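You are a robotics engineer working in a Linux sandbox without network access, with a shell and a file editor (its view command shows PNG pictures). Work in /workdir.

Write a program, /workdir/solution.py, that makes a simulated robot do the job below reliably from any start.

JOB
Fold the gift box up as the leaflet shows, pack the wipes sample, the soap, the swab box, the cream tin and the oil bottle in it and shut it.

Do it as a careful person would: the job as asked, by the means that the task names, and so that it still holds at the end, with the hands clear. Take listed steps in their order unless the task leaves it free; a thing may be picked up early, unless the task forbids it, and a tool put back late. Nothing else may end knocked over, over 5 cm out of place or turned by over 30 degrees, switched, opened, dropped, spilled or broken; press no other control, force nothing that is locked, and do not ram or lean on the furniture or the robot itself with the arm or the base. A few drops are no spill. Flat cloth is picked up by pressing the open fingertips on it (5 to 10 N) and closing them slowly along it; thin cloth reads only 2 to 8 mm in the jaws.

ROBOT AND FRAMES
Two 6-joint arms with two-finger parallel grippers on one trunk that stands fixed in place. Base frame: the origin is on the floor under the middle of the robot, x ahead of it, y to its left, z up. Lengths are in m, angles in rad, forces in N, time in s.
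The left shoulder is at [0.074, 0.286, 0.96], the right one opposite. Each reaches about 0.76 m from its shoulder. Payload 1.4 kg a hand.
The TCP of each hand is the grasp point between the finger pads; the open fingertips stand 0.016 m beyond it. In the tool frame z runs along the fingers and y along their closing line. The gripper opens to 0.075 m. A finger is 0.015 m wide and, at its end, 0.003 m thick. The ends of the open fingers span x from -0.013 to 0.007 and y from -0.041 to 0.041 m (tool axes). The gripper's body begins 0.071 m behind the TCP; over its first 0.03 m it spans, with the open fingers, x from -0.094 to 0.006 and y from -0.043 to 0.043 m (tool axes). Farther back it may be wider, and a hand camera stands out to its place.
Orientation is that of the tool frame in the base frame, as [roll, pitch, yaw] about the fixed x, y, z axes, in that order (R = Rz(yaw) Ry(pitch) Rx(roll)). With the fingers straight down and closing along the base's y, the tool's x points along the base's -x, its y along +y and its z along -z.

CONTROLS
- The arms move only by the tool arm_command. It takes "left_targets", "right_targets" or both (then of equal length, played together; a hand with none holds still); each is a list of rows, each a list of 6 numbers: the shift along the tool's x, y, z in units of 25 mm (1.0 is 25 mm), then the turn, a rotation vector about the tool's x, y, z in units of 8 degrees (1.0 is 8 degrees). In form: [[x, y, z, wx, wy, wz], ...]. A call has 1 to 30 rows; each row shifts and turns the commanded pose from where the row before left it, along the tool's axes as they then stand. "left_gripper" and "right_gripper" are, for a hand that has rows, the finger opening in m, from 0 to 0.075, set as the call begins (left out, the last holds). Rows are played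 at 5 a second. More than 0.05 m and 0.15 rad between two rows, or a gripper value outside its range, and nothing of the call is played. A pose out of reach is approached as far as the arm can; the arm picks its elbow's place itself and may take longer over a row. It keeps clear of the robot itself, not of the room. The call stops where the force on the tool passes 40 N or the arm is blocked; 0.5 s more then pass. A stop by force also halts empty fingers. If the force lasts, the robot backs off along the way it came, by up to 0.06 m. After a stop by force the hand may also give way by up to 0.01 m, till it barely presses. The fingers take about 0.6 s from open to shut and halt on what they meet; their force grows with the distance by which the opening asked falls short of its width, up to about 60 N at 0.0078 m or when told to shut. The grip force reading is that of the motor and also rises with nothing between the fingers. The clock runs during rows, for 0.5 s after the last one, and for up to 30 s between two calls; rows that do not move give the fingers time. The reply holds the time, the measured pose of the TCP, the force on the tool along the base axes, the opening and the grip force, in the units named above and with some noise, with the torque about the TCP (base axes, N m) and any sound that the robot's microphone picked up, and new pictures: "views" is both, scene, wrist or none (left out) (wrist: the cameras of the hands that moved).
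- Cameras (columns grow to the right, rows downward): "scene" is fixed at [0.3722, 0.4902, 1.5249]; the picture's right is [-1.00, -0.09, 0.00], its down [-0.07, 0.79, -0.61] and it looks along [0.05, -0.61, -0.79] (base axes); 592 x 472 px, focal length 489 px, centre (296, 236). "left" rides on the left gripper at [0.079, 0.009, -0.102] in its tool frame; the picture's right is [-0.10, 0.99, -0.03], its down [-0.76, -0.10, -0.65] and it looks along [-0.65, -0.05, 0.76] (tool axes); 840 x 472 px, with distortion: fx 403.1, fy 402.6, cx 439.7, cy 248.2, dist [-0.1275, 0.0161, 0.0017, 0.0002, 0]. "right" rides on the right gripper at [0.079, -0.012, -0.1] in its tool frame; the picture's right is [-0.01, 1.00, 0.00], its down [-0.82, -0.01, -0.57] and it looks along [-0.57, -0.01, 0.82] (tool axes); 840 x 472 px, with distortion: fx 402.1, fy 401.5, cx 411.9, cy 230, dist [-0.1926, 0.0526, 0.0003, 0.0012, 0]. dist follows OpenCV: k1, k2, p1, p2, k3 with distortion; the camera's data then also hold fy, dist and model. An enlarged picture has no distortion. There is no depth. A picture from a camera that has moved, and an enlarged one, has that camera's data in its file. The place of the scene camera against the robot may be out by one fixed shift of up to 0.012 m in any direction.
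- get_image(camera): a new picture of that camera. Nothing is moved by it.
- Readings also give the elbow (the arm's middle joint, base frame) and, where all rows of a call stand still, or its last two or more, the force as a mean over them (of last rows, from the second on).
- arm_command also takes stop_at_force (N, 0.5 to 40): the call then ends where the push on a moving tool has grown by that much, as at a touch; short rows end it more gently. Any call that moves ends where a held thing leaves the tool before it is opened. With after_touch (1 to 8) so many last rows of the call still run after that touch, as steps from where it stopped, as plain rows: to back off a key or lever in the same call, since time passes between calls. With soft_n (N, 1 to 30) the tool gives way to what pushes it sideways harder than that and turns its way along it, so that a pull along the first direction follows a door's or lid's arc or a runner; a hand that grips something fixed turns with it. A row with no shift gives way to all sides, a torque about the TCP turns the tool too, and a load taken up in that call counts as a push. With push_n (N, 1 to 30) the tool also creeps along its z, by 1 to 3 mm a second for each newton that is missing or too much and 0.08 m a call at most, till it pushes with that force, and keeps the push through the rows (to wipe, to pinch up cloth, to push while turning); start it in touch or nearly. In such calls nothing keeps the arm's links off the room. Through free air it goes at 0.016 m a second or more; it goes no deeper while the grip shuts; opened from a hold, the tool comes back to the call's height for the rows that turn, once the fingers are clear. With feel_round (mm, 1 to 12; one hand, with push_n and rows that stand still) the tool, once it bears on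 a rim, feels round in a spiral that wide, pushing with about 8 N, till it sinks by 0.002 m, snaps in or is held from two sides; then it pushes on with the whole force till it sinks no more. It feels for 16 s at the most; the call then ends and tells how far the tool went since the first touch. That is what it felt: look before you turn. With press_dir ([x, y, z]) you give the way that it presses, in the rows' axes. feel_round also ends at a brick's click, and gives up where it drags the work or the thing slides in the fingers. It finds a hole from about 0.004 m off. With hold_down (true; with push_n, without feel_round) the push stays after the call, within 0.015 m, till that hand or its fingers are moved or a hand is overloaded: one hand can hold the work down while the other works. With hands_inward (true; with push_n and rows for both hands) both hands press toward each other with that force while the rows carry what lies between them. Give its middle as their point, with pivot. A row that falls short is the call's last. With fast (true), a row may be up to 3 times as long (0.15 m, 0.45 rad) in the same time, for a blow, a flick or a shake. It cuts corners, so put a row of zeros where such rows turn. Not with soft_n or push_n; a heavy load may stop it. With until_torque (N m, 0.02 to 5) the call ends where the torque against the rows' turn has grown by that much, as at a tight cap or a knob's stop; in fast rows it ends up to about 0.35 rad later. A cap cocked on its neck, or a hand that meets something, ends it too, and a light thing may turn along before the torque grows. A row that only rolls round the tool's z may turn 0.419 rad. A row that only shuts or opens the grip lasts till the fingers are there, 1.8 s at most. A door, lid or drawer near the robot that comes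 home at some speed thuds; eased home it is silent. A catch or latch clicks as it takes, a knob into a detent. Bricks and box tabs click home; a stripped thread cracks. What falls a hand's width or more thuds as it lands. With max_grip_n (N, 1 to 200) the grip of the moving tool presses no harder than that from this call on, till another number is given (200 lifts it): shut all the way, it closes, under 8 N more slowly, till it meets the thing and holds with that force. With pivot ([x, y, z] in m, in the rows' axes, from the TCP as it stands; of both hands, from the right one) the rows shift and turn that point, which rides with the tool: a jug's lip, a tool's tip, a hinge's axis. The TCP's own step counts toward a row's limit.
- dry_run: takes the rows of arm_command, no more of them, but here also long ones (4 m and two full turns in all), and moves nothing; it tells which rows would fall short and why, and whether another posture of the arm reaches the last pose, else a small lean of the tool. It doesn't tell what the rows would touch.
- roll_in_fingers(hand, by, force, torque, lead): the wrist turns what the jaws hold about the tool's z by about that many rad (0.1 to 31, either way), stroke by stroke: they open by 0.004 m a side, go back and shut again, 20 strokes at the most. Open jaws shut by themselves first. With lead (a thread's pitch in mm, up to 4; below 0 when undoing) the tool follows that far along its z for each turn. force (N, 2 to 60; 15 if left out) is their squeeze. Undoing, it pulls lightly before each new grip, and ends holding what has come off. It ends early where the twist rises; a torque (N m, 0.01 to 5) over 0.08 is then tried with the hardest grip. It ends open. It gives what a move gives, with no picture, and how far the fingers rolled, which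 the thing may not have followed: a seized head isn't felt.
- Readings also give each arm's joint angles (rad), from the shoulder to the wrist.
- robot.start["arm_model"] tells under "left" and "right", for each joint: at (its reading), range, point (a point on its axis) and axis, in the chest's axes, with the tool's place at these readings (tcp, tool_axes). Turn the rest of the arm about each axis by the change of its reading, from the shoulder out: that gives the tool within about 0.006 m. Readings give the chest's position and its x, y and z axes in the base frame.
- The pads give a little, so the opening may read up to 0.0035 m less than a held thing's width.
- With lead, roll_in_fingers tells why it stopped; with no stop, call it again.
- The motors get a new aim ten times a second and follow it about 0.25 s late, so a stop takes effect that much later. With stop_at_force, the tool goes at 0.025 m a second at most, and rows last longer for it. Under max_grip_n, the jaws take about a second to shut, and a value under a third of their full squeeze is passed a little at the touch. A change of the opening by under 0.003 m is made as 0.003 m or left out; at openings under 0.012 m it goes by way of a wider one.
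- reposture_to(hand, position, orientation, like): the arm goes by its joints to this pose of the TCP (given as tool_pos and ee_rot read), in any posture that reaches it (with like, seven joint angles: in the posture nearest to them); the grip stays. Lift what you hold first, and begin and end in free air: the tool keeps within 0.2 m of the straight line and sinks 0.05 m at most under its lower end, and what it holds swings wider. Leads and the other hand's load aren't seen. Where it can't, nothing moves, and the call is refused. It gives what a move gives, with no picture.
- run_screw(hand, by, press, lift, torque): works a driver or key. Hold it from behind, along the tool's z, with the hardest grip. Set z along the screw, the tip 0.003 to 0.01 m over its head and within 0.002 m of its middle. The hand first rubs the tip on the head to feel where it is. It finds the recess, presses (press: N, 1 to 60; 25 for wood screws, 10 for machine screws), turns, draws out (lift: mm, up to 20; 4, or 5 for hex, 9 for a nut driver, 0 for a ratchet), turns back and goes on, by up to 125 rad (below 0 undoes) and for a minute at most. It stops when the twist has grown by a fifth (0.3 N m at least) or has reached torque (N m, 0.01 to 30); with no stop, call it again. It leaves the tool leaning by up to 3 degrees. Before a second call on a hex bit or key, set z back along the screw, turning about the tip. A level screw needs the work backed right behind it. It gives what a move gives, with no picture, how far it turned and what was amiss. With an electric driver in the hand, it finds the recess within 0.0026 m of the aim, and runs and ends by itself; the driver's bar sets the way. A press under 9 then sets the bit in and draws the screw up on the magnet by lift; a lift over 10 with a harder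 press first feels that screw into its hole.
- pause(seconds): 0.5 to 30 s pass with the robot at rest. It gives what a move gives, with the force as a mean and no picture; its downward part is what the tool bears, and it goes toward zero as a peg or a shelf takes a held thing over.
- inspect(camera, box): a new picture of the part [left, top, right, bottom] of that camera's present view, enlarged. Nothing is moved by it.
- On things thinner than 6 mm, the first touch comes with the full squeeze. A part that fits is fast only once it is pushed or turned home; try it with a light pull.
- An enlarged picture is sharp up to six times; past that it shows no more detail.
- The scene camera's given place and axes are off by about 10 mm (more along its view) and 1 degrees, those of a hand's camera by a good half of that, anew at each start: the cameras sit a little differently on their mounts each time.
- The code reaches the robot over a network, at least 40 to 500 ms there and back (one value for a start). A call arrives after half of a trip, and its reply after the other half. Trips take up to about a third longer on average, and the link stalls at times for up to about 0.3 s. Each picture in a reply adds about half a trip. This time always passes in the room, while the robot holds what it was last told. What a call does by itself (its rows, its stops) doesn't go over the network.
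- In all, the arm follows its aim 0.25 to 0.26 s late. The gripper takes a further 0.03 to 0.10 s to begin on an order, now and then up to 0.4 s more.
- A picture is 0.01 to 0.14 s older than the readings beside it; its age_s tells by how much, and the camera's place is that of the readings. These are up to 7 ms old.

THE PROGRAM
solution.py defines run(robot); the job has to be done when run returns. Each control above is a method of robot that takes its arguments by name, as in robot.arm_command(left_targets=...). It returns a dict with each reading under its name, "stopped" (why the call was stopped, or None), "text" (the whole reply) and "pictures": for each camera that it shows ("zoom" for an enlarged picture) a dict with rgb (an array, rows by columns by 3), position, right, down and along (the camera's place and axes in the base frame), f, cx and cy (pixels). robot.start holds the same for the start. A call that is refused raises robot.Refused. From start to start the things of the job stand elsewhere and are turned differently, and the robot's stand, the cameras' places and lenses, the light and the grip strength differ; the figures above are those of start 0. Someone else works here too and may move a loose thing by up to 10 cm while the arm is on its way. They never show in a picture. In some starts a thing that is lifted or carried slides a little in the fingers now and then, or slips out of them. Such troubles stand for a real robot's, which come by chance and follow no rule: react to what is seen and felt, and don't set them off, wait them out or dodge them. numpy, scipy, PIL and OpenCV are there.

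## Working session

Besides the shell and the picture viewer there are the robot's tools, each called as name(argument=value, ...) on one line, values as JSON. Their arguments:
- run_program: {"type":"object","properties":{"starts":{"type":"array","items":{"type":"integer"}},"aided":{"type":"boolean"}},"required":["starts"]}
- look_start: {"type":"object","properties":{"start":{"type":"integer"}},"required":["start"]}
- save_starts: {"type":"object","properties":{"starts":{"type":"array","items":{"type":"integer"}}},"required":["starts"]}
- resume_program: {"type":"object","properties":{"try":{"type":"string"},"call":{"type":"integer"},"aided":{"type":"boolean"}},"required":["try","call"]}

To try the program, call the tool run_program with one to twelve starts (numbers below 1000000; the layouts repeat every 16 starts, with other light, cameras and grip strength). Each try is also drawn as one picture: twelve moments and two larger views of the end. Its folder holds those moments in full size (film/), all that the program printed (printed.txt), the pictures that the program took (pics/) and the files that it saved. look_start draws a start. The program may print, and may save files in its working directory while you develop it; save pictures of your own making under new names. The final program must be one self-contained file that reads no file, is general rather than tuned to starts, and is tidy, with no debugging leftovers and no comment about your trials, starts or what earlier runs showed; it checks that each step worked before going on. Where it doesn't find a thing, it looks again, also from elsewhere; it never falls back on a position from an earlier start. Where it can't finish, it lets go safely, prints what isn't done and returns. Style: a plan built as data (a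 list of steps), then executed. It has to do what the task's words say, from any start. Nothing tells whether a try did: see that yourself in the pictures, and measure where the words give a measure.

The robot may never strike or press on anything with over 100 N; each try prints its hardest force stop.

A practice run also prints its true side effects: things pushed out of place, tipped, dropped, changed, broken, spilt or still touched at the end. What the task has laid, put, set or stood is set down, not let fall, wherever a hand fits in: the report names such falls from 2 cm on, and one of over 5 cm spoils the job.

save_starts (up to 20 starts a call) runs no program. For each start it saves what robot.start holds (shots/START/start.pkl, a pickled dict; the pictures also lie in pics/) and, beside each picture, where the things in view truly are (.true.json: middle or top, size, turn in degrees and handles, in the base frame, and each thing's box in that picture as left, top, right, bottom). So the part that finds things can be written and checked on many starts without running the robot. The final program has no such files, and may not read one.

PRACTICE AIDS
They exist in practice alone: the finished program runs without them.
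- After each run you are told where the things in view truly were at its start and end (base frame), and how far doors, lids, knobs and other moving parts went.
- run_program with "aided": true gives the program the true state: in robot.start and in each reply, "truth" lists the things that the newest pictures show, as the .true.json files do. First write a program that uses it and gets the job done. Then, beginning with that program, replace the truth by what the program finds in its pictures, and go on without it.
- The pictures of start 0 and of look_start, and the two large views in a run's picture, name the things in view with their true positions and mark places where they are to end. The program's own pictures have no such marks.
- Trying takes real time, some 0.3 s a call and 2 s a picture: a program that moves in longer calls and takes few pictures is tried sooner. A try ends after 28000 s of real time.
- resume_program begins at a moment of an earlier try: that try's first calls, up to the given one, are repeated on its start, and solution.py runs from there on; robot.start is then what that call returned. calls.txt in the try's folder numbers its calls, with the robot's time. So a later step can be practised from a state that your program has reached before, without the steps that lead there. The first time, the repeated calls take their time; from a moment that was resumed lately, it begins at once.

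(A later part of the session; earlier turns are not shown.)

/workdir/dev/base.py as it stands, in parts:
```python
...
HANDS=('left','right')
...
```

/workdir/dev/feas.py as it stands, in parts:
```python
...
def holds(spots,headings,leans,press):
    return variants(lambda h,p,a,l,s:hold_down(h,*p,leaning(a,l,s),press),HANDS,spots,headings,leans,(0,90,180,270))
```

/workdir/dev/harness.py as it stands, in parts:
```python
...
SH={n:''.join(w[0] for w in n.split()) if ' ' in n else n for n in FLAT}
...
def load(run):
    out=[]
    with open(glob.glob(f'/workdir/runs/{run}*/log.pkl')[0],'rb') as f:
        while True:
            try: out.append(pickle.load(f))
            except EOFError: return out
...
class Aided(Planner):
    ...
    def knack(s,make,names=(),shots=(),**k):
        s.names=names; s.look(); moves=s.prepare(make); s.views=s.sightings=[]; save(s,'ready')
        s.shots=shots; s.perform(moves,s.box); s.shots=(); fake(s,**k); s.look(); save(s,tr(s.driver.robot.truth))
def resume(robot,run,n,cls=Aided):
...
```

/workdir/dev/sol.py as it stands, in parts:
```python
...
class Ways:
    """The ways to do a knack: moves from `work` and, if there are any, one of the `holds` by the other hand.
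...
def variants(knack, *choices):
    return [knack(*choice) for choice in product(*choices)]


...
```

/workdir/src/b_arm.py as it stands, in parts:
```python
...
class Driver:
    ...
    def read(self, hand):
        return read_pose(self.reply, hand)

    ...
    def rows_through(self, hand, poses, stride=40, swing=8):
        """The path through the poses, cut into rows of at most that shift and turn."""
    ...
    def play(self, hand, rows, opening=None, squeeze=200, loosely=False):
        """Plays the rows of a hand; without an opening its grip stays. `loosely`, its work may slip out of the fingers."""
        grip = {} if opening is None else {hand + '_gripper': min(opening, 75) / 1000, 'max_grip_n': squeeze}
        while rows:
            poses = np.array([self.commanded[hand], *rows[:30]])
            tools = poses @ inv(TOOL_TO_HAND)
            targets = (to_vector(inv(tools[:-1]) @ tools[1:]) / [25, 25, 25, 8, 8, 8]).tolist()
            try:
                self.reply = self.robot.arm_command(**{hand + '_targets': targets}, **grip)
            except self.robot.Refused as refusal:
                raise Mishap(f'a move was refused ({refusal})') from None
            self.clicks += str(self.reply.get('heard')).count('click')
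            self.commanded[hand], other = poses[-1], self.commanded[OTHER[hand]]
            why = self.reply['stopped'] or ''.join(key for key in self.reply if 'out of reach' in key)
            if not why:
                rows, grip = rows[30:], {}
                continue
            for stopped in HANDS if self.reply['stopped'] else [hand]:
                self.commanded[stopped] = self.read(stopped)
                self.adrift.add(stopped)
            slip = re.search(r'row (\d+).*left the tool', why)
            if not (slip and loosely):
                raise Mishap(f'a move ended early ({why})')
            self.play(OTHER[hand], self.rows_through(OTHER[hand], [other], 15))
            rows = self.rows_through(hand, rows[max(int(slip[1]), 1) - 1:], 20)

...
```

```bash
cd /workdir && cat src/d_view.py src/e_room.py; cat dev/harness.py dev/feas.py dev/build dev/o dev/zooms.py dev/calls.py
```

```text
# ---------------------------------------------------------------- pictures

def sample(image, pixels, outside=np.nan):
    flat = np.nan_to_num(pixels, nan=-9).reshape(-1, pixels.shape[-2], 2).astype(np.float32)
    values = cv2.remap(image, flat, None, cv2.INTER_LINEAR, borderValue=(outside,) * 3)
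    return values.reshape(pixels.shape[:-1] + image.shape[2:])


class View:
    """A picture with its camera. `given` is the pose that came with it, `pose` the corrected one."""

    def __init__(self, picture, hand=None, read=None):
        self.hand, self.read, self.rgb = hand, read, np.asarray(picture['rgb'], np.uint8)
        self.given = at(*np.multiply(picture['position'], 1000))
        axes = np.array([picture['right'], picture['down'], picture['along']]).T
        self.given[:3, :3] = Rotation.from_matrix(axes).as_matrix()
        self.pose = self.given
        self.focal = np.array([picture['f'], picture.get('fy', picture['f'])])
        self.centre = np.array([picture['cx'], picture['cy']]) - .5
        self.distortion = np.array(picture.get('dist', np.zeros(5)), float)

    def project(self, points, pose=None):
        """Pixels of the points; NaN for those that the lens does not cover."""
        pose = self.pose if pose is None else pose
        local = (points - pose[:3, 3]) @ pose[:3, :3]
        depth = np.where(local[..., 2] > norm(local[..., :2]) / 1.7, local[..., 2], np.nan)
        x, y = local[..., 0] / depth, local[..., 1] / depth
        k1, k2, p1, p2, k3 = self.distortion
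        r2 = x * x + y * y
        gain = 1 + r2 * (k1 + r2 * (k2 + r2 * k3))
        bent = [x * gain + 2 * p1 * x * y + p2 * (r2 + 2 * x * x), y * gain + p1 * (r2 + 2 * y * y) + 2 * p2 * x * y]
        return np.stack(bent, -1) * self.focal + self.centre

    def log_colours(self, blur=.8):
        return np.log(cv2.GaussianBlur(self.rgb.astype(np.float32), (0, 0), blur) + 25)

    def pinkness(self):
        return self.log_colours() @ np.float32([1, -2, 1])

    def brightness(self):
        return self.log_colours().mean(2)


# The table is mapped in square cells.
CELL = 5
MAP_CORNER = np.array([-50, -650])
MAP_XY = MAP_CORNER + CELL * np.stack(np.meshgrid(np.arange(200), np.arange(290), indexing='ij'), -1)


def cells_of(points):
    cells = np.clip(np.rint((points[..., :2] - MAP_CORNER) / CELL).astype(int), 0, np.array(MAP_XY.shape[:2]) - 1)
    return cells[..., 0], cells[..., 1]


def from_above(view, image, height, outside=np.nan):
    """The image as it falls on the map's cells at that height."""
    return sample(image, view.project(np.dstack([MAP_XY, np.full(MAP_XY.shape[:2], height)])), outside)


def find_blank(view, height, yaws=range(-180, 180, 3)):
    """Rough x, y and yaw of the flat blank, and the share of it that shows."""
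    pink, bright = (from_above(view, image, height) for image in (view.pinkness(), view.brightness()))
    lit = bright > np.nanpercentile(bright, 80) - .55
    if lit.sum() < 500:
        return np.zeros(3), 0
    middle = (np.percentile(pink[lit], 15) + np.percentile(pink[lit], 97)) / 2
    votes = np.where(lit, np.clip((pink - middle) / .1, -1, 1), 0).astype(np.float32)
    best = np.zeros(3), 0
    for yaw in yaws:
        corners = BLANK @ rz(yaw)[:2, :2].T / CELL + 64
        stencil = cv2.fillPoly(np.zeros((129, 129), np.float32), [np.rint(corners[:, ::-1]).astype(np.int32)], 1)
        rim = cv2.dilate(stencil, np.ones((9, 9), np.uint8)) - stencil
        match = cv2.filter2D(votes, -1, (stencil - rim) / (stencil + rim).sum(), borderType=cv2.BORDER_CONSTANT)
        if match.max() > best[1]:
            best = np.r_[MAP_XY.reshape(-1, 2)[match.argmax()], yaw].astype(float), match.max()
    return best


def camera_on_blank(view, guess):
    """The camera's pose in the frame of the flat blank and its covariance, or None if it is unclear."""
    points, normals = along_edges(BLANK, 5, 2)
    points[:, 2] = 2 * HALF_BOARD
    pink, bright, pose = view.pinkness(), view.brightness(), guess
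    for reach in (40, 30, 20, 12, 8, 5, 4):
        pixels = view.project(points, pose)
        way = view.project(points + np.cross([0, 0, 1], normals), pose) - pixels
        out = np.c_[-way[:, 1], way[:, 0]] / norm(way)[:, None]
        steps = np.arange(-reach - 3, reach + 3.1, .25)
        values = sample(pink, pixels[:, None] + out[:, None] * steps[:, None])
        drop = np.nan_to_num(sum(values[:, 12 - k:len(steps) - 12 - k] - values[:, 12 + k:len(steps) - 12 + k]
                                 for k in (3, 6, 9)) / 3)
        edge = pixels + out * steps[12 + drop.argmax(1), None]
        good = (drop.max(1) > .1) & (sample(bright, edge + out * 12) > sample(bright, edge - out * 4) - .55)
        if good.sum() < 50:
            return None

        def misfit(change):
            found = np.nan_to_num(view.project(points[good], pose @ from_vector(change)) - edge[good])
            return np.r_[(found * out[good]).sum(1), change * .03]

        fit = least_squares(misfit, np.zeros(6), loss='cauchy', f_scale=reach / 6, max_nfev=15)
        pose = pose @ from_vector(fit.x)
    if np.median(np.abs(fit.fun)) > .7:
        return None
    return pose, inv(fit.jac.T @ fit.jac) * 1.5 ** 2


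OPEN_TIPS = np.array([[-38.7, 6, 0], [38.7, 6, 0]])


def find_fingertips(views):
    """The pixels of the two open fingertips in these pictures of one hand camera; NaN where unclear."""
    tips = np.full((2, 2), np.nan)
    for i, (u, v) in enumerate(np.rint(np.nan_to_num(views[0].project(OPEN_TIPS, inv(views[0].read) @ views[0].given)))):
        patches = [cv2.getRectSubPix(view.rgb, (120, 100), (u - .5, v + 9.5)).mean(2) for view in views]
        patch = cv2.GaussianBlur(np.median([patch / patch.mean() for patch in patches], 0), (0, 0), .7)
        level, _ = cv2.threshold(np.uint8(patch / patch.max() * 255), 0, 1, cv2.THRESH_OTSU)
        _, labels = cv2.connectedComponents(np.uint8(patch / patch.max() * 255 <= level))
        if labels[-1].any():
            rows, columns = np.nonzero(labels == np.bincount(labels[-1][labels[-1] > 0]).argmax())
            top = rows < rows.min() + 4
            if rows.min() > 2 and 12 < top.sum() < 50:
                tips[i] = u - 60 + columns[top].mean(), v - 40 + rows.min() - .5
    return tips


def calibrate(arms, sightings, place, height):
    """Fits the arms' errors, the blank's place and the table's height to (view, pose, covariance)s."""
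    play = np.diag([.8, .8, .8, .15, .15, .15]) ** 2
    stacks, tips = {}, {}
    for hand in HANDS:
        own = [(view.read, view.given, inv(pose), inv(np.linalg.cholesky(covariance + play)))
               for view, pose, covariance in sightings if view.hand == hand]
        if own:
            stacks[hand] = [np.array(column) for column in zip(*own)]
            views = [view for view, _, _ in sightings if view.hand == hand]
            tips[hand] = views[0], find_fingertips(views)

    def misfit(values):
        blank = at(*(place[:2] + values[36:38]), height + values[39]) @ rz(place[2] + values[38])
        parts = [values[36:] / 30]
        for hand, errors in zip(HANDS, values[:36].reshape(2, 18)):
            arms[hand].errors = errors * Arm.ERROR_SPREAD
            parts.append(errors)
            if hand in stacks:
                read, given, seen, weight = stacks[hand]
                off = to_vector(seen @ inv(blank) @ arms[hand].true_camera(read, given))
                parts.append((weight @ off[..., None]).ravel())
                view, pixels = tips[hand]
                camera = inv(view.read) @ view.given @ from_vector(arms[hand].errors[12:])
                parts.append(np.nan_to_num(view.project(OPEN_TIPS, camera) - pixels).ravel())
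        return np.concatenate(parts)

    values = least_squares(misfit, np.zeros(40), loss='soft_l1', f_scale=2, max_nfev=25).x
    misfit(values)
    return place + values[36:39], height + values[39]
# ---------------------------------------------------------------- the room

FINGER_HEIGHTS, FINGER_THICKNESS = [0, 12, 25, 42, 68], [2.5, 3.7, 5, 10, 22]
TALLEST = 320


def finger_width(height):
    return 12 + .91 * height


def hand_points(opening):
    """Points on the hull of the hand."""
    fingers = [(side * min(43, opening / 2 + thickness), 6 - share * finger_width(z), z)
               for z, thickness in zip(FINGER_HEIGHTS, FINGER_THICKNESS) for side in (-1, 1) for share in (0, .5, 1)]
    return np.array([*fingers, *product((-43, 0, 43), (-94, -44, 6), (87, 125)),
                     *product((-30, 30), (-74, -14), (165, 215)), *product((-18, 18), (65, 100), (108, 140))])


def grown(image, margin):
    size = 2 * round(margin / CELL) + 1
    return cv2.dilate(image.astype(np.float32), cv2.getStructuringElement(cv2.MORPH_ELLIPSE, (size, size)))


def stamp(image, points, value):
    corners = np.rint((points[:, :2] - MAP_CORNER)[:, ::-1] / CELL).astype(np.int32)
    return cv2.fillPoly(image, [corners], float(value))


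def empty_map():
    return np.zeros(MAP_XY.shape[:2], np.float32)


def distance_to(mask):
    return np.minimum(cv2.distanceTransform(np.uint8(~mask), cv2.DIST_L2, 3), 99) * CELL


class Relief:
    """Tells how far points are from the things that stand on the table."""

    def __init__(self, table, heights):
        beside = np.array([distance_to(heights > z) for z in range(0, 400, 10)]) ** 2
        squares = np.minimum(beside, 80 ** 2)
        for layers in range(1, 9):
            np.minimum(squares[layers:], beside[:-layers] + (10 * layers - 10) ** 2, out=squares[layers:])
        self.table, self.gaps = table, np.sqrt(squares)

    def gap(self, points):
        layer = np.clip((points[..., 2] - self.table) // 10, 0, len(self.gaps) - 1).astype(int)
        return self.gaps[(layer, *cells_of(points))]


def in_sight(view, hand_poses, points):
    """Which of the points the hand camera of this view would show, clear of the open fingers."""
    local = carry(inv(hand_poses), points)
    camera = inv(view.read) @ view.given
    return sample(unmasked(view), view.project(local, camera), 0) > .5


def unmasked(view, opening=75):
    """An image that is 0 where a hand camera sees its own fingers."""
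    mask = np.ones(view.rgb.shape[:2], np.float32)
    for side in (-1, 1):
        finger = np.array([(side * (opening / 2 + x), y, z) for z, thickness in ((-5, 3), (42, 10), (68, 22), (85, 24))
                           for x in (-5, thickness + 5) for y in (10, 2 - finger_width(z))])
        pixels = view.project(finger, inv(view.read) @ view.given)
        cv2.fillConvexPoly(mask, cv2.convexHull(pixels[~np.isnan(pixels[:, 0])].astype(np.int32)), 0)
    return mask


def behind_trunk(camera, points):
    """Which of the points the robot's trunk hides from a camera at this place."""
    hidden = np.zeros(points.shape[:-1], bool)
    for height in (825, 890):
        cross = points + (camera - points) * ((height - points[..., 2:]) / (camera[2] - points[..., 2:]))
        hidden |= (cross[..., 0] < 180) & (np.abs(cross[..., 1]) < 390) & (camera[2] > height)
    return hidden


def shadowed(camera, points, balls):
    """Which of the points an arm hides from a camera at this place."""
    rays = (points - camera) / norm(points - camera)[:, None]
    along = (balls - camera) @ rays.T
    aside = np.sqrt(np.maximum(norm(balls - camera)[..., None] ** 2 - along ** 2, 0))
    return ((aside < BALL_RADII[:, None] + 15) & (along > 0) & (along < norm(points - camera))).any(-2)


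def shrunk(mask, margin):
    return grown(~mask, margin) == 0


def bare_table(view, table, known):
    """Per cell: 1 where the view shows the colour of the known table cells, 0 where not, NaN where it is blind."""
    colours = view.log_colours(1.5)
    if view.hand:
        colours[unmasked(view) == 0] = np.nan
    colours = from_above(view, colours, table)
    colours[behind_trunk(view.pose[:3, 3], np.dstack([MAP_XY, empty_map() + table]))] = np.nan
    seen = ~np.isnan(colours[..., 0])
    if (seen & known).sum() < 150:
        return empty_map() + np.nan
    colours -= np.median(colours[seen & known], 0)
    light = colours.mean(2)
    alike = (norm(colours - light[..., None]) < .05) & (light > -.45) & (light < .22)
    return np.where(seen, alike, np.nan).astype(np.float32)


def map_room(views, table, blank):
    """Where the table is, and how tall things stand on it, as far as the views prove."""
    rim = (grown(blank, 45) - grown(blank, 15)) > 0
    votes = np.array([bare_table(view, table, rim) for view in views])
    looks = (~np.isnan(votes)).sum(0)
    bare = grown(shrunk(np.nansum(votes, 0) > .4 * looks, 5), 5) > 0
    covered = grown(blank, 10) > 0
    _, labels = cv2.connectedComponents(np.uint8(grown(shrunk(bare & (looks > 1) | covered, 15), 15)))
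    near = (labels == np.median(labels[blank > 0])) & bare
    top = stamp(empty_map(), cv2.convexHull(np.float32(MAP_XY[near]))[:, 0], 1) > 0
    things = grown(shrunk(shrunk(top, 10) & ~bare & ~covered & (looks > 0), 5), 5) > 0
    heights = np.where(things, TALLEST, 0).astype(np.float32)
    for height in (200, 140, 100, 60, 35):
        seen_through = empty_map()
        for view, vote in zip(views, votes):
            eye = view.pose[:3, 3] - [0, 0, table]
            if eye[2] > height + 30:
                ground = eye[:2] + (MAP_XY - eye[:2]) * eye[2] / (eye[2] - height)
                seen_through += (bare & (vote == 1))[cells_of(ground)]
        heights[things & (seen_through > 0)] = height
    count, labels, stats, _ = cv2.connectedComponentsWithStats(np.uint8(things))
    for label in range(1, count):
        if stats[label, cv2.CC_STAT_AREA] * CELL ** 2 > 12000 and MAP_XY[labels == label, 0].mean() > 480:
            large = np.maximum.accumulate(labels == label, 0)
            heights[large] = TALLEST
    heights[(looks == 0) & (MAP_XY[..., 0] > 260) & ~covered] = 170
    return distance_to(~top) - distance_to(top), heights
import sys,pickle,glob,time,os
sys.path.insert(0,'/workdir/dev')
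import sol
from sol import *
np.set_printoptions(precision=1,suppress=True,linewidth=170)
TRUE={n:'gift box '+{'flap':'lid flap','left wing':'left lid wing','right wing':'right lid wing'}.get(n,n) for n in FLAT}
SH={n:''.join(w[0] for w in n.split()) if ' ' in n else n for n in FLAT}
def P(*a):
    with open('out.txt','a') as f: print(*a,file=f)
def load(run):
    out=[]
    with open(glob.glob(f'/workdir/runs/{run}*/log.pkl')[0],'rb') as f:
        while True:
            try: out.append(pickle.load(f))
            except EOFError: return out
def tr(d):
    s=' '.join(f"{SH[k]}={d[v]['now']:.0f}" for k,v in TRUE.items() if v in d and abs(d[v]['now'])>1.5); b=d.get('gift box')
    return (f"box {np.round(np.array(b['centre'])*1000).astype(int)} {b['yaw']:.0f} "+(f"tilt {b['tilt']} " if b['tilt'] else '') if b else '')+s
class Tap:
    def __init__(s,robot,n=0):
        s.r=robot; s.start=robot.start; s.Refused=robot.Refused; s.n=n; s.truth={}; s.note('start',{},robot.start)
    def note(s,name,kw,r):
        if 'heard' in r: P('  heard',r['heard'])
        for t in r.get('truth') or []: s.truth[t['name']]=dict(t,_n=s.n)
        with open('log.pkl','ab') as f: pickle.dump(dict(n=s.n,name=name,kw=kw,r=dict(r)),f)
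    def __getattr__(s,name):
        if name.startswith('__'): raise AttributeError(name)
        def f(**kw):
            r=getattr(s.r,name)(**kw); s.n+=1; s.note(name,kw,r); return r
        return f
def save(w,tag=''):
    t=w.driver.robot; w.driver.robot=None; w.driver.reply=dict(w.driver.reply)
    pickle.dump((w.__dict__,t.truth),open(f'ck{t.n}.pkl','wb')); w.driver.robot=t; P('ck',t.n,tag,'t',w.driver.reply['clock'])
def ck(run,n=None,cls=None):
    f=sorted(glob.glob(f'/workdir/runs/{run}*/ck{n or "*"}.pkl'),key=os.path.getmtime)[0]
    w=object.__new__(cls or Worker); w.__dict__,w.truth0=pickle.load(open(f,'rb')); return w
def restore(robot,run,n,cls=None):
    w=ck(run,n,cls); w.driver.robot=Tap(robot,n); w.driver.robot.truth={**w.truth0,**({} if hasattr(type(robot),'mock') else w.driver.robot.truth)}; return w

def true_place(T):
    b=T['gift box']; c=np.array(b['centre'])*1000; yaw=b['yaw']
    v=[]
    for k in ('front wall','back wall','left side','right side'):
        t=T.get(TRUE[k])
        if t and t.get('_n')==b.get('_n'):
            d=np.array(t['pivot'])*1000-c; h=PANELS[k].hinge; v.append((wrap(atan2(d[1],d[0])-atan2(h[1],h[0])-yaw),norm(np.array(h))**2))
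    if v: yaw+=np.clip(sum(a*b for a,b in v)/(sum(b for a,b in v)+80**2),-.5,.5)
    return at(c[0],c[1],0)@rz(yaw)
class Aided(Planner):
    mock=False
    def anchor(s): 
        T=true_place(s.driver.robot.truth); s.fix=at(*s.place[:2])@rz(s.place[2])@inv(T)
    def zoom(s,pts):
        v=s.scene0; u=v.project(carry(s.box,pts)); lo,hi=u.min(0)-14,u.max(0)+14
        return s.driver.robot.inspect(camera='scene',box=[int(max(0,lo[0])),int(max(0,lo[1])),int(min(v.rgb.shape[1],hi[0])),int(min(v.rgb.shape[0],hi[1]))])
    def sync(s):
        T=s.driver.robot.truth; B=s.fix@true_place(T); s.place=np.r_[B[:2,3],atan2(B[1,0],B[0,0])]
        s.angles={k:T[v]['now'] if v in T else 0 for k,v in TRUE.items()}
    def track(s,*names):
        if s.mock: return
        T=s.driver.robot.truth; n0=s.driver.robot.n; s.zoom(box_points(s.angles)); s.sync()
        for k in range(2):
            miss=[n for n in FLAT if T.get(TRUE[n],{}).get('_n',-1)<=n0]
            if miss: s.zoom(box_points(s.angles,miss[-1:] if k else miss[:1])); s.sync()
    def say(s,hand,tag='',key=None):
        d=s.driver; r=d.reply; H=inv(s.box)@s.arms[hand].true_pose(d.read(hand)); F=-s.box[:3,:3].T@r.get(hand+'_mean force',r[hand+'_ft_force'])
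        extra=[l for l in r['text'].split('\n') if l and not l.startswith(('left_','right_','clock','chest','left joints','right joints'))]
        e='' if key is None else f"d{np.round(H[:3,3]-key.pose[:3,3]).astype(int)} {norm(to_vector(inv(H)@key.pose)[3:]):.0f}deg"
        T=d.robot.truth; now={k:T[v]['now'] for k,v in TRUE.items() if v in T}; last=getattr(s,'_last',{}); b=T['gift box']; now['box']=(*np.round(np.array(b['centre'])*1000).astype(int).tolist(),int(b['yaw']),b['tilt'])
        ch=[k for k in now if k not in last or np.abs(np.subtract(now[k],last[k])).max()>1.1]; s._last={**last,**{k:now[k] for k in ch}}
        P(d.robot.n,tag,hand[0],e,'F',np.round(F).astype(int),f"o{d.opening(hand):.1f} g{r[hand+'_grip_force']:.0f}",*[f"{SH[k]}={now[k]:.0f}" if k!='box' else now[k] for k in ch if last or k=='box' or abs(now[k])>1],*extra)
    names=(); shots=()
    def look(s): s.track(*s.names)
    def do(s,m,frame):
        s.i+=1
        if s.mock: m.holds=None
        try: super().do(m,frame)
        finally:
            if not s.mock and not m.arrive: s.say(m.hand,s.i,m.keys[-1].placed(inv(s.box)@frame))
        if s.i in s.shots and not s.mock: s.zoom(box_points(s.angles))
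    def perform(s,moves,frame):
        s.i=-1; super().perform(moves,frame)
    def slide_for(s,*a):
        t=time.time(); m,way=super().slide_for(*a); P('slide',m[0].hand,s.place,'->',way[-1,:2,3],round(atan2(way[-1,1,0],way[-1,0,0])),f'{time.time()-t:.0f}s'); return m,way
    def put_aside(s,name,k):
        super().put_aside(name,k); P('aside',name,s.loose[name])
    def knack(s,make,names=(),shots=(),**k):
        s.names=names; s.look(); moves=s.prepare(make); s.views=s.sightings=[]; save(s,'ready')
        s.shots=shots; s.perform(moves,s.box); s.shots=(); fake(s,**k); s.look(); save(s,tr(s.driver.robot.truth))
def resume(robot,run,n,cls=Aided):
    w=restore(robot,run,n,cls)
    if not hasattr(w,'fix'): w.anchor(); w.scene0=View(load(run)[0]['r']['pictures']['scene'])
    w.mock=hasattr(type(robot),'mock'); w._last={}; w.driver.__dict__.setdefault('adrift',set()); w.driver.__dict__.setdefault('clicks',0)
    if not getattr(w,'loose',None) and w.support.max()<=1:
        top=w.support>0; w.support=distance_to(~top)-distance_to(top); w.loose={}
        for n in GIFTS:
            T=item(w,n)[0]; w.loose[n]=np.r_[T[:2,3],atan2(T[1,0],T[0,0])]
        w.fixed[(w.fixed<TALLEST)&(MAP_XY[...,1]<300)]=0
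    if w.mock: robot.put(w); w.sync()
    return w
def item(w,name):
    t=w.driver.robot.truth[name]; c=np.array(t['centre'])*1000
    return at(z=w.table)@w.fix@at(c[0],c[1])@rz(t['yaw']),np.array(t['size'])*1000
SP=(0,180)
def fake(w,**k):
    if w.mock: w.angles.update({n:k[s] for n,s in SH.items() if s in k})
import sys; sys.path.insert(0,'/workdir/dev')
from harness import *
XS=np.arange(240,520,30); YS=np.arange(0,420,50); AS=np.arange(-180,180,15)
PL=np.array(list(product(XS,YS,AS)),float)
def bare():
    w=object.__new__(Planner); w.arms={h:Arm(h) for h in HANDS}; w.table=735.; w.fixed=empty_map(); w.support=empty_map()+100; w.loose={}; return w
def region(w,ways,A):
    w.angles=A; return w.best_ways(ways,w.on_table(PL),Relief(w.table,w.fixed))[0].reshape(len(XS),len(YS),len(AS))
def head(): print(' '*14,' '.join(f'{v:3d}'[-3:] for v in AS))
def show(n,R,ymin=80,xmax=400,least=2): print(f'{n:14}',' '.join(f'{v:3d}' for v in (R>least)[XS<=xmax][:,YS>=ymin].sum((0,1))))
def xy(R):
    for i in range(len(XS))[::-1]: print(XS[i],' '.join(f'{R[i,j].max():3.0f}@{AS[R[i,j].argmax()]:<4d}' if R[i,j].max()>0 else '   .    ' for j in range(len(YS))[::-1]))
    print('   ',' '.join(f'{y:5d}   ' for y in YS[::-1]))
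def holds(spots,headings,leans,press):
    return variants(lambda h,p,a,l,s:hold_down(h,*p,leaning(a,l,s),press),HANDS,spots,headings,leans,(0,90,180,270))
#!/bin/bash
cd /workdir; python - <<'P'
import glob
open('dev/sol.py','w').write('\n\n'.join(open(f).read() for f in sorted(glob.glob('src/*.py'))))
P
#!/bin/bash
cd /workdir/runs; for d in $(ls -d * | tail -${1:-1}); do echo "== $d"; sed -E 's/ +/ /g; s/\[ /[/g; s/ \]/]/g' $d/out.txt | grep -E "${2:-.}"; done
import sys,glob,cv2,numpy as np
run=sys.argv[1]; n=int(sys.argv[2]) if len(sys.argv)>2 else 4
fs=sorted(glob.glob(f'/workdir/runs/{run}*/pics/*zoom*.png'))[-n:]
ims=[cv2.imread(f) for f in fs]; W=520 if n>2 else 700
ims=[cv2.resize(i,(W,int(W*i.shape[0]/i.shape[1])),interpolation=cv2.INTER_AREA) for i in ims]; H=max(i.shape[0] for i in ims)
ims=[cv2.putText(np.pad(i,((0,H-i.shape[0]),(0,0),(0,0))),f.split('/')[-1],(5,15),0,.5,(0,255,255)) for i,f in zip(ims,fs)]
c=2 if n<=4 else 3
while len(ims)%c: ims.append(ims[0]*0)
cv2.imwrite('/tmp/z.png',np.vstack([np.hstack(ims[i:i+c]) for i in range(0,len(ims),c)]))
import sys; sys.path.insert(0,'/workdir/dev')
from harness import *
run,a,b=sys.argv[1],int(sys.argv[2]),int(sys.argv[3]); w=ck(run,None,Aided); T=dict(w.truth0)
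for e in load(run):
    for t in e['r'].get('truth') or []: T[t['name']]=dict(t,_n=e['n'])
    if a<=e['n']<=b and e['name']=='arm_command':
        h='left' if 'left_targets' in e['kw'] else 'right'; r=e['r']; B=at(z=w.table)@w.fix@true_place(T); H=inv(B)@w.arms[h].true_pose(read_pose(r,h)); o=r[h+'_opening']*500
        print(e['n'],h[0],len(e['kw'][h+'_targets']),'tips',*np.round(carry(H,[[-o,0,0],[o,0,0]])).astype(int),'F',np.round(-B[:3,:3].T@r[h+'_ft_force']).astype(int),f"g{r[h+'_grip_force']:.0f}",tr(T))
```

```bash
cd /workdir && dev/o 1; cat runs/059*/calls.txt | tail -12; python - <<'P'
import sys; sys.path.insert(0,'/workdir/dev')
from harness import *
for e in load('059')[-4:]:
    print(e['n'],e['name'],{k:(v if 'targets' not in k else len(v)) for k,v in e['kw'].items()}); print('   ',e['r']['stopped'],e['r']['right_opening'],e['r']['right_grip_force'],e['r']['clock'])
P
```

```text
== 059_start11
ck 249 ready t 662.9
254 1 r d[-2 -2 1] 0deg F [0 2 -2] o46.1 g0 fw=33 wt=55 iw=1 ls=71 lfe=64 lbe=93 rs=81 rfe=85 rbe=93 (367, 175, 733, -10, 0)
256 3 l d[1 4 -1] 1deg F [-1 -2 -17] o0.0 g43
257 4 r d[0 -3 -8] 0deg F [0 0 -11] o46.4 g3 fw=90 wt=89 iw=6 lfe=119 rs=90 rfe=106
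258 5 r d[-1 -1 -1] 0deg F [1 3 -2] o46.1 g0 fw=81 wt=66 iw=3 lfe=91 rs=81 rfe=91
259 6 r d[0 -2 -7] 1deg F [0 -1 -5] o46.2 g1 fw=86 wt=93 iw=8 lfe=94 rs=90 rfe=100
260 7 r d[-1 3 5] 2deg F [0 2 -17] o46.2 g2 wt=94 iw=17 lfe=89 rs=92 rfe=97
262 8 r d[-1 6 -14] 2deg F [0 0 0] o24.5 g9 fw=89 wt=97 iw=61 rs=90 rfe=90 (368, 179, 734, -10, 0) stopped in row 2 (right hand): the held thing left the tool; the commanded pose is now the measured one
251 668.3 s reposture_to
252 673.2 s arm_command
253 674.0 s reposture_to
254 675.0 s arm_command
255 678.0 s arm_command
256 680.6 s arm_command
257 686.6 s arm_command
258 689.7 s arm_command
259 692.1 s arm_command
260 696.3 s arm_command
261 697.9 s arm_command
262 698.9 s arm_command
259 arm_command {'right_targets': 9}
    None 0.0462 1.3 692.1
260 arm_command {'right_targets': 18}
    None 0.0462 1.9 696.3
261 arm_command {'right_targets': 8, 'right_gripper': 0.026, 'max_grip_n': 50}
    stopped in row 4 (right hand): the held thing left the tool; the commanded pose is now the measured one 0.0269 3.5 697.9
262 arm_command {'left_targets': 4}
    stopped in row 2 (right hand): the held thing left the tool; the commanded pose is now the measured one 0.0245 9.3 698.9
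```

View /workdir/start0/pics/000_scene.png

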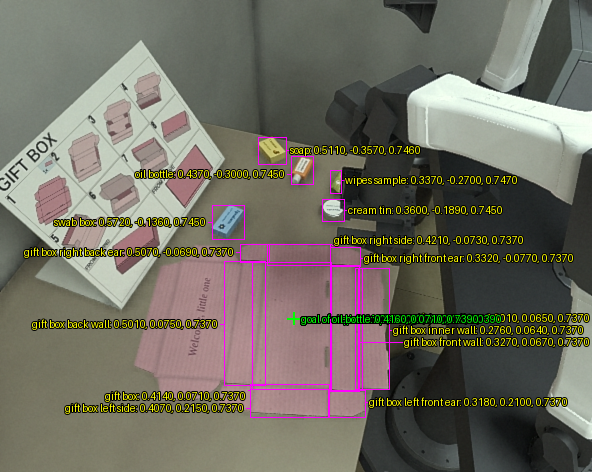

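```bash
cd /workdir && python - <<'P'
s=open('src/b_arm.py').read()
s=s.replace("self.rows_through(OTHER[hand], [other], 15))","self.rows_through(OTHER[hand], [other], 15), loosely=True)")
open('src/b_arm.py','w').write(s)
P
dev/build
```

```text
(no output)
```

resume_program(try="056_start11", call=246, aided=true)

```text
start 11: the program ran to its end; ended at 787 s after 67 calls; force stops 0; side effects: none; picture: runs/060_start11/film.png
truly, at the start (base frame, m): gift box middle [0.465, 0.118, 0.733], turned 4.0 degrees; wipes sample middle [0.37, -0.156, 0.742], turned -147.0 degrees; gift box inside top [0.465, 0.12, 0.734], turned 4.0 degrees; soap middle [0.539, -0.197, 0.741], turned 61.0 degrees; swab box middle [0.269, -0.135, 0.74], turned -178.0 degrees; cream tin middle [0.5, -0.087, 0.74], turned 157.0 degrees; oil bottle middle [0.271, 0.061, 0.74], turned -46.0 degrees; gift box left side middle [0.322, 0.107, 0.733], turned to -0.0 degrees (shut 90.0, open 0.0); gift box left front ear middle [0.329, 0.018, 0.733], turned to -0.0 degrees (shut 90.0, open 0.0); gift box left back ear middle [0.315, 0.193, 0.733], turned to 0.0 degrees (shut 90.0, open 0.0); gift box front wall middle [0.472, 0.031, 0.733], turned to -0.1 degrees (shut 90.0, open 0.0); gift box back wall middle [0.459, 0.204, 0.733], turned to -0.0 degrees (shut 90.0, open 0.0); gift box wall top middle [0.474, 0.006, 0.733], turned to 0.0 degrees (shut 90.0, open 0.0); gift box left lid wing middle [0.319, 0.278, 0.733], turned to 0.0 degrees (shut 90.0, open 0.0); gift box inner wall middle [0.476, -0.02, 0.733], turned to 0.0 degrees (shut 90.0, open 0.0); gift box lid middle [0.452, 0.286, 0.733], turned to 0.1 degrees (shut 90.0, open 0.0)
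truly, at the end (base frame, m): gift box middle [0.378, 0.189, 0.733], turned -3.0 degrees; wipes sample middle [0.37, -0.156, 0.742], turned -147.0 degrees; gift box inside top [0.378, 0.19, 0.734], turned -3.0 degrees; soap middle [0.539, -0.197, 0.741], turned 61.0 degrees; swab box middle [0.269, -0.135, 0.74], turned -178.0 degrees; cream tin middle [0.5, -0.087, 0.74], turned 157.0 degrees; oil bottle middle [0.444, -0.236, 0.74], turned 0.0 degrees; gift box lid flap middle [0.388, 0.41, 0.802], turned to 62.6 degrees (shut 90.0, open 0.0); gift box lid middle [0.385, 0.352, 0.765], turned to 0.5 degrees (shut 90.0, open 0.0); gift box left lid wing middle [0.252, 0.36, 0.767], turned to 1.4 degrees (shut 90.0, open 0.0); tub nozzle middle [0.412, 0.508, 0.744], turned -115.0 degrees; gift box back wall middle [0.382, 0.274, 0.74], turned to 18.0 degrees (shut 90.0, open 0.0); gift box right lid wing middle [0.519, 0.348, 0.766], turned to 0.1 degrees (shut 90.0, open 0.0); tub nozzle middle [0.308, 0.524, 0.744], turned -53.0 degrees; gift box left back ear middle [0.285, 0.252, 0.755], turned to 93.2 degrees (shut 90.0, open 0.0); gift box right back ear middle [0.477, 0.244, 0.756], turned to 92.7 degrees (shut 90.0, open 0.0)
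truly, parts that move: gift box left side turns from 90 (shut) to 0 (open) degrees: -0 at the start, -0 to 90.1 on the way, 89.6 at the end; gift box left front ear turns from 90 (shut) to 0 (open) degrees: -0 at the start, -0 to 112.4 on the way, 89.6 at the end; gift box left back ear turns from 90 (shut) to 0 (open) degrees: 0 at the start, 0 to 100.6 on the way, 93.2 at the end; gift box front wall turns from 90 (shut) to 0 (open) degrees: -0.1 at the start, -0.1 to 89.9 on the way, 89.3 at the end; gift box back wall turns from 90 (shut) to 0 (open) degrees: -0 at the start, -0 to 44.2 on the way, 18 at the end; gift box wall top turns from 90 (shut) to 0 (open) degrees: 0 at the start, 0 to 97.3 on the way, 89.1 at the end; gift box left lid wing turns from 90 (shut) to 0 (open) degrees: 0 at the start, 0 to 1.5 on the way, 1.4 at the end; gift box inner wall turns from 90 (shut) to 0 (open) degrees: 0 at the start, 0 to 109.1 on the way, 90 at the end
```

```bash
cd /workdir && dev/o 1
```

```text
== 060_start11
ck 249 ready t 662.9
254 1 r d[-1 -2 1] 0deg F [-1 -1 0] o46.1 g0 fw=33 wt=55 iw=1 ls=71 lfe=64 lbe=93 rs=81 rfe=85 rbe=93 (367, 175, 733, -10, 0)
256 3 l d[1 4 -1] 1deg F [-1 -1 -18] o0.0 g44
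257 4 r d[1 -5 -8] 1deg F [1 2 -12] o46.4 g2 fw=89 wt=91 iw=7 lfe=112 rs=91 rfe=104
258 5 r d[0 -2 -1] 1deg F [1 3 -2] o45.9 g0 fw=80 wt=67 iw=3 lfe=90 rs=81 rfe=90
259 6 r d[0 -3 -7] 1deg F [0 2 -6] o46.2 g1 fw=85 wt=92 iw=7 lfe=93 rs=90 rfe=99
260 7 r d[0 2 5] 1deg F [0 4 -18] o46.2 g1 iw=18 lfe=89 rs=92 rfe=97
263 8 r d[1 1 -15] 1deg F [0 -4 -5] o24.7 g3 fw=89 wt=97 iw=61 ls=90 rs=90 rfe=90 (369, 179, 733, -10, 0)
264 9 r d[-1 4 -10] 2deg F [0 1 -7] o22.8 g39 wt=96 iw=64
265 10 r d[-1 1 -3] 1deg F [1 1 -6] o27.9 g0 iw=61
267 11 r d[-1 5 -1] 1deg F [-1 -4 1] o8.7 g57 fw=90 wt=71 iw=109 rs=88
268 12 r d[-1 3 -13] 0deg F [0 -1 2] o12.8 g0 wt=77 iw=102
269 13 r d[-1 4 -11] 1deg F [0 -3 0] o8.8 g28
 heard click, click
271 14 r d[-2 -2 -9] 1deg F [0 -3 -26] o8.8 g29 wt=80 iw=100 heard: click, click
272 15 r d[1 4 -2] 1deg F [-1 -4 0] o8.8 g28
273 16 r d[-4 -4 -12] 2deg F [1 4 0] o17.9 g0 iw=99
277 18 r d[-3 -3 -6] 1deg F [0 0 -23] o5.8 g0 wt=90 iw=89
278 19 r d[-1 1 -3] 1deg F [-1 -3 0] o5.8 g0
279 20 l d[1 1 -9] 2deg F [1 0 0] o0.0 g44
ck 282 box [369 179 733] -10 fw=89 wt=90 iw=89 ls=89 lfe=90 lbe=93 rs=89 rfe=90 rbe=93 t 738.0
ck 285 ready t 738.0
289 1 l d[1 0 1] 0deg F [-1 1 -1] o26.0 g0
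290 2 l d[1 0 1] 0deg F [0 0 -1] o2.0 g57
292 3 l d[1 2 0] 1deg F [-1 0 -7] o2.0 g58 bw=44 lbe=85 (374, 202, 781, -7, 44)
294 4 l d[0 0 1] 0deg F [0 0 0] o2.0 g57 bw=19 lbe=101 (377, 192, 734, -3, 1)
295 5 l d[-1 0 -2] 0deg F [0 0 0] o22.1 g0 lbe=94
ck 298 box [377 192 733] -3 fw=89 wt=89 iw=90 bw=19 ls=90 lfe=90 lbe=94 rs=89 rfe=90 rbe=93 t 764.0
ck 301 ready t 764.0
303 1 l d[-1 2 2] 1deg F [0 -1 0] o34.2 g0
304 2 l d[-2 5 -9] 1deg F [0 -1 -1] o2.0 g57 bw=17 lid=3 flap=41 (372, 193, 739, -4, 6)
307 3 l d[-1 -1 -1] 1deg F [0 0 -1] o2.0 g57 flap=109 (377, 189, 736, -2, 2)
309 4 l d[0 -1 2] 1deg F [1 1 0] o2.0 g57 lid=1 flap=79 (378, 189, 733, -3, 0)
310 5 l d[-2 0 -3] 0deg F [1 0 0] o25.0 g0 flap=63
ck 313 box [378 189 733] -3 fw=89 wt=89 iw=90 bw=18 flap=63 ls=90 lfe=90 lbe=93 rs=89 rfe=90 rbe=93 t 786.3
```

```bash
cd /workdir
cat > solution.py <<'E'
import sys; sys.path.insert(0,'/workdir/dev')
from feas import *
def run(robot):
    w=resume(robot,'060_start11',313)
    B=('back wall','lid','flap','left wing','right wing')
    for n in ('left wing','right wing'):
        H=holds([(0,150)],range(0,360,45),[25],16)
        w.knack(lambda A:Ways(variants(partial(push_over,A,n,goal=162,reach=25,moment=170,wait=20),HANDS,(0,90,180,270),(-30,0,30)),H,moved='back wall',rests=('lid',)),names=B,shots=(3,6),**{SH[n]:90})
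    H=holds([(0,-10)],(-130,-90,-50),[30],16)
    w.knack(lambda A:Ways(variants(partial(push_over,A,'back wall',goal=90,reach=140,moment=330,wait=15),HANDS,(0,90,180,270),(-30,0,30)),H,moved='back wall'),names=B,shots=(3,6),bw=50)
E
cat dev/mock.py; time python dev/mock.py 11; cat out.txt | tail -30
```

```text
"""kinematic stand-in for the robot: python mock.py [start]"""
import sys,os,runpy,json,glob
sys.path.insert(0,'/workdir/dev')
from base import *
def truth(n):
    tt={}
    for f in glob.glob(f'/workdir/shots/{n}/**/*.true.json',recursive=True):
        j=json.load(open(f)); j=j if isinstance(j,list) else j.get('things',j)
        for t in j: tt[t['name']]=t
    return tt
class Mock:
    mock=True
    class Refused(Exception): pass
    def __init__(s,n):
        s.start=pickle.load(open(f'/workdir/shots/{n}/start.pkl','rb')); s.start['truth']=list(truth(n).values()); s.r=dict(s.start)
        s.K={h:Kin(s.start,h) for h in HANDS}; s.cmd={h:read_pose(s.r,h) for h in HANDS}; s.q={h:s.K[h].at for h in HANDS}; s.t=0; s.n=0
    def arm_command(s,**k):
        r=dict(s.r,text='',stopped=None,pictures={})
        for h in HANDS:
            rows=k.get(h+'_targets')
            if rows is None: continue
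            assert 1<=len(rows)<=30
            for w in rows:
                w=np.array(w); assert np.linalg.norm(w[:3])<=2 and np.radians(np.linalg.norm(w[3:])*8)<=.15,w
                s.cmd[h]=s.cmd[h]@pose(w[:3]*.025,rv(np.radians(w[3:]*8))); s.q[h],e=s.K[h].ik(s.cmd[h],s.q[h]); assert e<3e-3,(h,e,s.q[h])
            n=len(rows); r[h+'_tool_pos']=list(s.cmd[h][:3,3]); r[h+'_ee_rot']=list(Rot.from_matrix(s.cmd[h][:3,:3]).as_euler('xyz')); r[h+'_joint angles']=list(np.insert(s.q[h],2,0))
            if h+'_gripper' in k: r[h+'_opening']=k[h+'_gripper']
        s.t+=n*.2+.8; s.n+=1; r['clock']=s.t; s.r=r; return r
    def dry_run(s,**k): return dict(text='every row is in reach')
    def reposture_to(s,**k): return s.r
    def inspect(s,**k): return dict(text='')
    def get_image(s,camera):
        p=dict(s.start['pictures'][camera])
        if camera!='scene':
            D=s.cmd[camera]@inv(read_pose(s.start,camera))
            p['position']=D[:3,:3]@p['position']+D[:3,3]
            for k in ('right','down','along'): p[k]=D[:3,:3]@p[k]
        return dict(s.r,pictures={camera:p})
    def pause(s,**k): s.t+=k['seconds']; return s.r
    def put(s,w):
        import sol
        for h in HANDS:
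            T=w.driver.commanded[h]@inv(sol.TOOL_TO_HAND); T[:3,3]/=1000; s.cmd[h]=T; s.q[h]=np.array(w.driver.reply[h+'_joint angles'])[[0,1,3,4,5,6]]
        s.r=dict(w.driver.reply)
if __name__=='__main__':
    os.makedirs('/tmp/mock',exist_ok=True); os.chdir('/tmp/mock'); os.system('rm -f log.pkl out.txt'); import atexit; atexit.register(lambda:os.system('cat out.txt'))
    m=Mock(int(sys.argv[1]) if len(sys.argv)>1 else 0); runpy.run_path('/workdir/solution.py')['run'](m); print('ok',m.n,'calls',round(m.t),'s')
ok 45 calls 194 s
slide left [382.5 189.8  -2.3] -> [502.5 189.8] 48 3s
ck 318 ready t 13.400000000000002
ck 329 box [378 189 733] -3 fw=89 wt=89 iw=90 bw=18 flap=63 ls=90 lfe=90 lbe=93 rs=89 rfe=90 rbe=93 t 63.00000000000001
slide left [502.5 189.8  47.7] -> [462.5 149.8] 78 2s
ck 335 ready t 82.2
ck 345 box [378 189 733] -3 fw=89 wt=89 iw=90 bw=18 flap=63 ls=90 lfe=90 lbe=93 rs=89 rfe=90 rbe=93 t 130.2
slide left [462.5 149.8  77.7] -> [442.5 109.8] 48 2s
ck 351 ready t 148.8
ck 361 box [378 189 733] -3 fw=89 wt=89 iw=90 bw=18 flap=63 ls=90 lfe=90 lbe=93 rs=89 rfe=90 rbe=93 t 193.79999999999998
real	0m9.592s
user	0m8.771s
sys	0m0.833s
cat: out.txt: No such file or directory
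```

resume_program(try="060_start11", call=313, aided=true)

```text
start 11: the program ran to its end; ended at 986 s after 81 calls; force stops 0; side effects: none; picture: runs/061_start11/film.png
truly, at the start (base frame, m): gift box middle [0.465, 0.118, 0.733], turned 4.0 degrees; wipes sample middle [0.37, -0.156, 0.742], turned -147.0 degrees; gift box inside top [0.465, 0.12, 0.734], turned 4.0 degrees; soap middle [0.539, -0.197, 0.741], turned 61.0 degrees; swab box middle [0.269, -0.135, 0.74], turned -178.0 degrees; cream tin middle [0.5, -0.087, 0.74], turned 157.0 degrees; oil bottle middle [0.271, 0.061, 0.74], turned -46.0 degrees; gift box left side middle [0.322, 0.107, 0.733], turned to -0.0 degrees (shut 90.0, open 0.0); gift box left front ear middle [0.329, 0.018, 0.733], turned to -0.0 degrees (shut 90.0, open 0.0); gift box left back ear middle [0.315, 0.193, 0.733], turned to 0.0 degrees (shut 90.0, open 0.0); gift box front wall middle [0.472, 0.031, 0.733], turned to -0.1 degrees (shut 90.0, open 0.0); gift box back wall middle [0.459, 0.204, 0.733], turned to -0.0 degrees (shut 90.0, open 0.0); gift box wall top middle [0.474, 0.006, 0.733], turned to 0.0 degrees (shut 90.0, open 0.0); gift box left lid wing middle [0.319, 0.278, 0.733], turned to 0.0 degrees (shut 90.0, open 0.0); gift box inner wall middle [0.476, -0.02, 0.733], turned to 0.0 degrees (shut 90.0, open 0.0); gift box lid middle [0.452, 0.286, 0.733], turned to 0.1 degrees (shut 90.0, open 0.0)
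truly, at the end (base frame, m): gift box middle [0.489, 0.208, 0.733], turned 119.0 degrees; wipes sample middle [0.37, -0.156, 0.742], turned -147.0 degrees; gift box inside top [0.487, 0.207, 0.734], turned 119.0 degrees; soap middle [0.539, -0.197, 0.741], turned 61.0 degrees; swab box middle [0.269, -0.135, 0.74], turned -178.0 degrees; cream tin middle [0.5, -0.087, 0.74], turned 157.0 degrees; oil bottle middle [0.444, -0.236, 0.74], turned 0.0 degrees; gift box wall top middle [0.542, 0.237, 0.778], turned to 88.4 degrees (shut 90.0, open 0.0); gift box inner wall middle [0.539, 0.235, 0.756], turned to 90.6 degrees (shut 90.0, open 0.0); gift box front wall middle [0.545, 0.239, 0.756], turned to 89.3 degrees (shut 90.0, open 0.0); gift box lid flap middle [0.321, 0.116, 0.848], turned to 62.6 degrees (shut 90.0, open 0.0); gift box right side middle [0.43, 0.315, 0.756], turned to 89.3 degrees (shut 90.0, open 0.0); gift box right back ear middle [0.39, 0.264, 0.756], turned to 92.6 degrees (shut 90.0, open 0.0); gift box back wall middle [0.417, 0.168, 0.746], turned to 36.3 degrees (shut 90.0, open 0.0); gift box lid middle [0.359, 0.137, 0.795], turned to 0.6 degrees (shut 90.0, open 0.0); gift box left back ear middle [0.483, 0.095, 0.756], turned to 92.9 degrees (shut 90.0, open 0.0)
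truly, parts that move: gift box left side turns from 90 (shut) to 0 (open) degrees: -0 at the start, -0 to 90.1 on the way, 89.5 at the end; gift box left front ear turns from 90 (shut) to 0 (open) degrees: -0 at the start, -0 to 112.4 on the way, 89.6 at the end; gift box left back ear turns from 90 (shut) to 0 (open) degrees: 0 at the start, 0 to 100.6 on the way, 92.9 at the end; gift box front wall turns from 90 (shut) to 0 (open) degrees: -0.1 at the start, -0.1 to 89.9 on the way, 89.3 at the end; gift box back wall turns from 90 (shut) to 0 (open) degrees: -0 at the start, -0 to 72.4 on the way, 36.3 at the end; gift box wall top turns from 90 (shut) to 0 (open) degrees: 0 at the start, 0 to 97.3 on the way, 88.4 at the end; gift box left lid wing turns from 90 (shut) to 0 (open) degrees: 0 at the start, 0 to 1.5 on the way, 1.1 at the end; gift box inner wall turns from 90 (shut) to 0 (open) degrees: 0 at the start, 0 to 109.1 on the way, 90.6 at the end
```

```bash
cd /workdir && dev/o 1
```

```text
== 061_start11
slide left [382.5 189.8 -2.3] -> [502.5 189.8] 48 3s
318 1 l d[1 0 2] 0deg F [0 0 -1] o29.9 g0 fw=89 wt=89 iw=90 bw=18 flap=63 ls=90 lfe=90 lbe=93 lw=1 rs=89 rfe=90 rbe=93 (378, 189, 733, -3, 0)
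319 2 l d[0 0 0] 0deg F [0 0 0] o2.4 g24 (380, 188, 733, -3, 0)
320 3 l d[-1 -2 2] 1deg F [3 -1 0] o2.4 g24 (499, 183, 733, 46, 0)
321 4 l d[-2 -2 -4] 0deg F [-3 1 2] o30.4 g0
ck 324 ready t 805.0
327 1 r d[0 0 2] 0deg F [3 1 -1] o0.0 g44 (500, 184, 733, 44, 0)
329 3 l d[4 2 -1] 1deg F [-2 0 -18] o0.0 g44 bw=16 (501, 186, 751, 44, 16)
331 4 r d[20 0 21] 5deg F [2 0 0] o0.0 g44
332 5 r d[5 -8 -5] 2deg F [1 1 0] o0.0 g44
334 6 r d[-5 -8 -7] 2deg F [1 0 -2] o0.0 g44
336 7 r d[1 1 -2] 0deg F [-1 0 1] o0.0 g43
337 8 l d[-2 0 -2] 1deg F [0 0 0] o0.0 g44 (502, 184, 733, 44, 0)
ck 340 box [502 184 733] 44 fw=89 wt=89 iw=90 bw=16 flap=62 ls=90 lfe=90 lbe=93 rs=89 rfe=90 rbe=93 t 854.9
slide left [506.5 186. 44.7] -> [466.5 206.] 95 2s
346 1 l d[-3 -1 4] 1deg F [0 0 -1] o29.9 g0
347 2 l d[-2 -1 1] 0deg F [0 0 0] o2.4 g25 (501, 181, 733, 44, 0)
348 3 l d[-1 -1 2] 1deg F [0 0 0] o2.4 g25 (464, 201, 733, 93, 0)
349 4 l d[-1 2 -5] 1deg F [0 0 1] o30.4 g0
ck 352 ready t 876.8
354 1 l d[2 2 -1] 0deg F [-1 1 1] o0.0 g39 (464, 198, 733, 94, 1)
356 3 r d[-5 5 -4] 1deg F [2 -2 -21] o0.0 g44 (462, 196, 751, 94, 16)
358 4 l d[-13 4 6] 4deg F [1 -1 -1] o0.0 g40
359 5 l d[-5 -4 -4] 2deg F [-1 -1 -1] o0.0 g39
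361 6 l d[2 -9 -4] 3deg F [-2 0 -3] o0.0 g39 bw=13 (463, 196, 747, 94, 13)
363 7 l d[-2 1 -2] 0deg F [0 1 0] o0.0 g39
364 8 r d[0 -2 -3] 0deg F [-2 0 0] o0.0 g44 bw=14 (465, 196, 733, 94, 0)
ck 367 box [465 196 733] 94 fw=89 wt=89 iw=90 bw=14 flap=62 ls=90 lfe=90 lbe=93 rs=89 rfe=90 rbe=93 t 924.5
slide left [469.4 197.7 94.8] -> [469.4 197.7] 125 2s
373 1 l d[-1 0 4] 1deg F [0 -1 -1] o29.9 g0
374 2 l d[-1 0 2] 0deg F [0 0 0] o9.0 g27
375 3 l d[-3 -2 2] 1deg F [0 1 0] o9.0 g26 (465, 194, 733, 123, 0)
376 4 l d[0 2 -4] 1deg F [-1 0 0] o29.9 g0
ck 379 ready t 946.0
381 1 r d[0 0 1] 0deg F [0 1 0] o0.0 g44 (489, 208, 733, 119, 0)
383 3 l d[2 -2 1] 1deg F [0 1 -19] o0.0 g44
385 4 r d[1 -5 3] 1deg F [-1 -1 1] o0.0 g44 bw=34 lid=5
386 5 r d[0 0 4] 1deg F [2 -3 0] o0.0 g44 bw=57 lid=10
388 6 r d[1 -1 4] 1deg F [0 -2 0] o0.0 g43 bw=72
390 7 r d[1 -2 -1] 1deg F [0 1 1] o0.0 g44 bw=36
391 8 l d[0 4 -4] 1deg F [2 0 0] o0.0 g44 lid=1
ck 394 box [489 208 733] 119 fw=89 wt=88 iw=91 bw=36 flap=63 ls=90 lfe=90 lbe=93 rs=89 rfe=90 rbe=93 t 985.8
```

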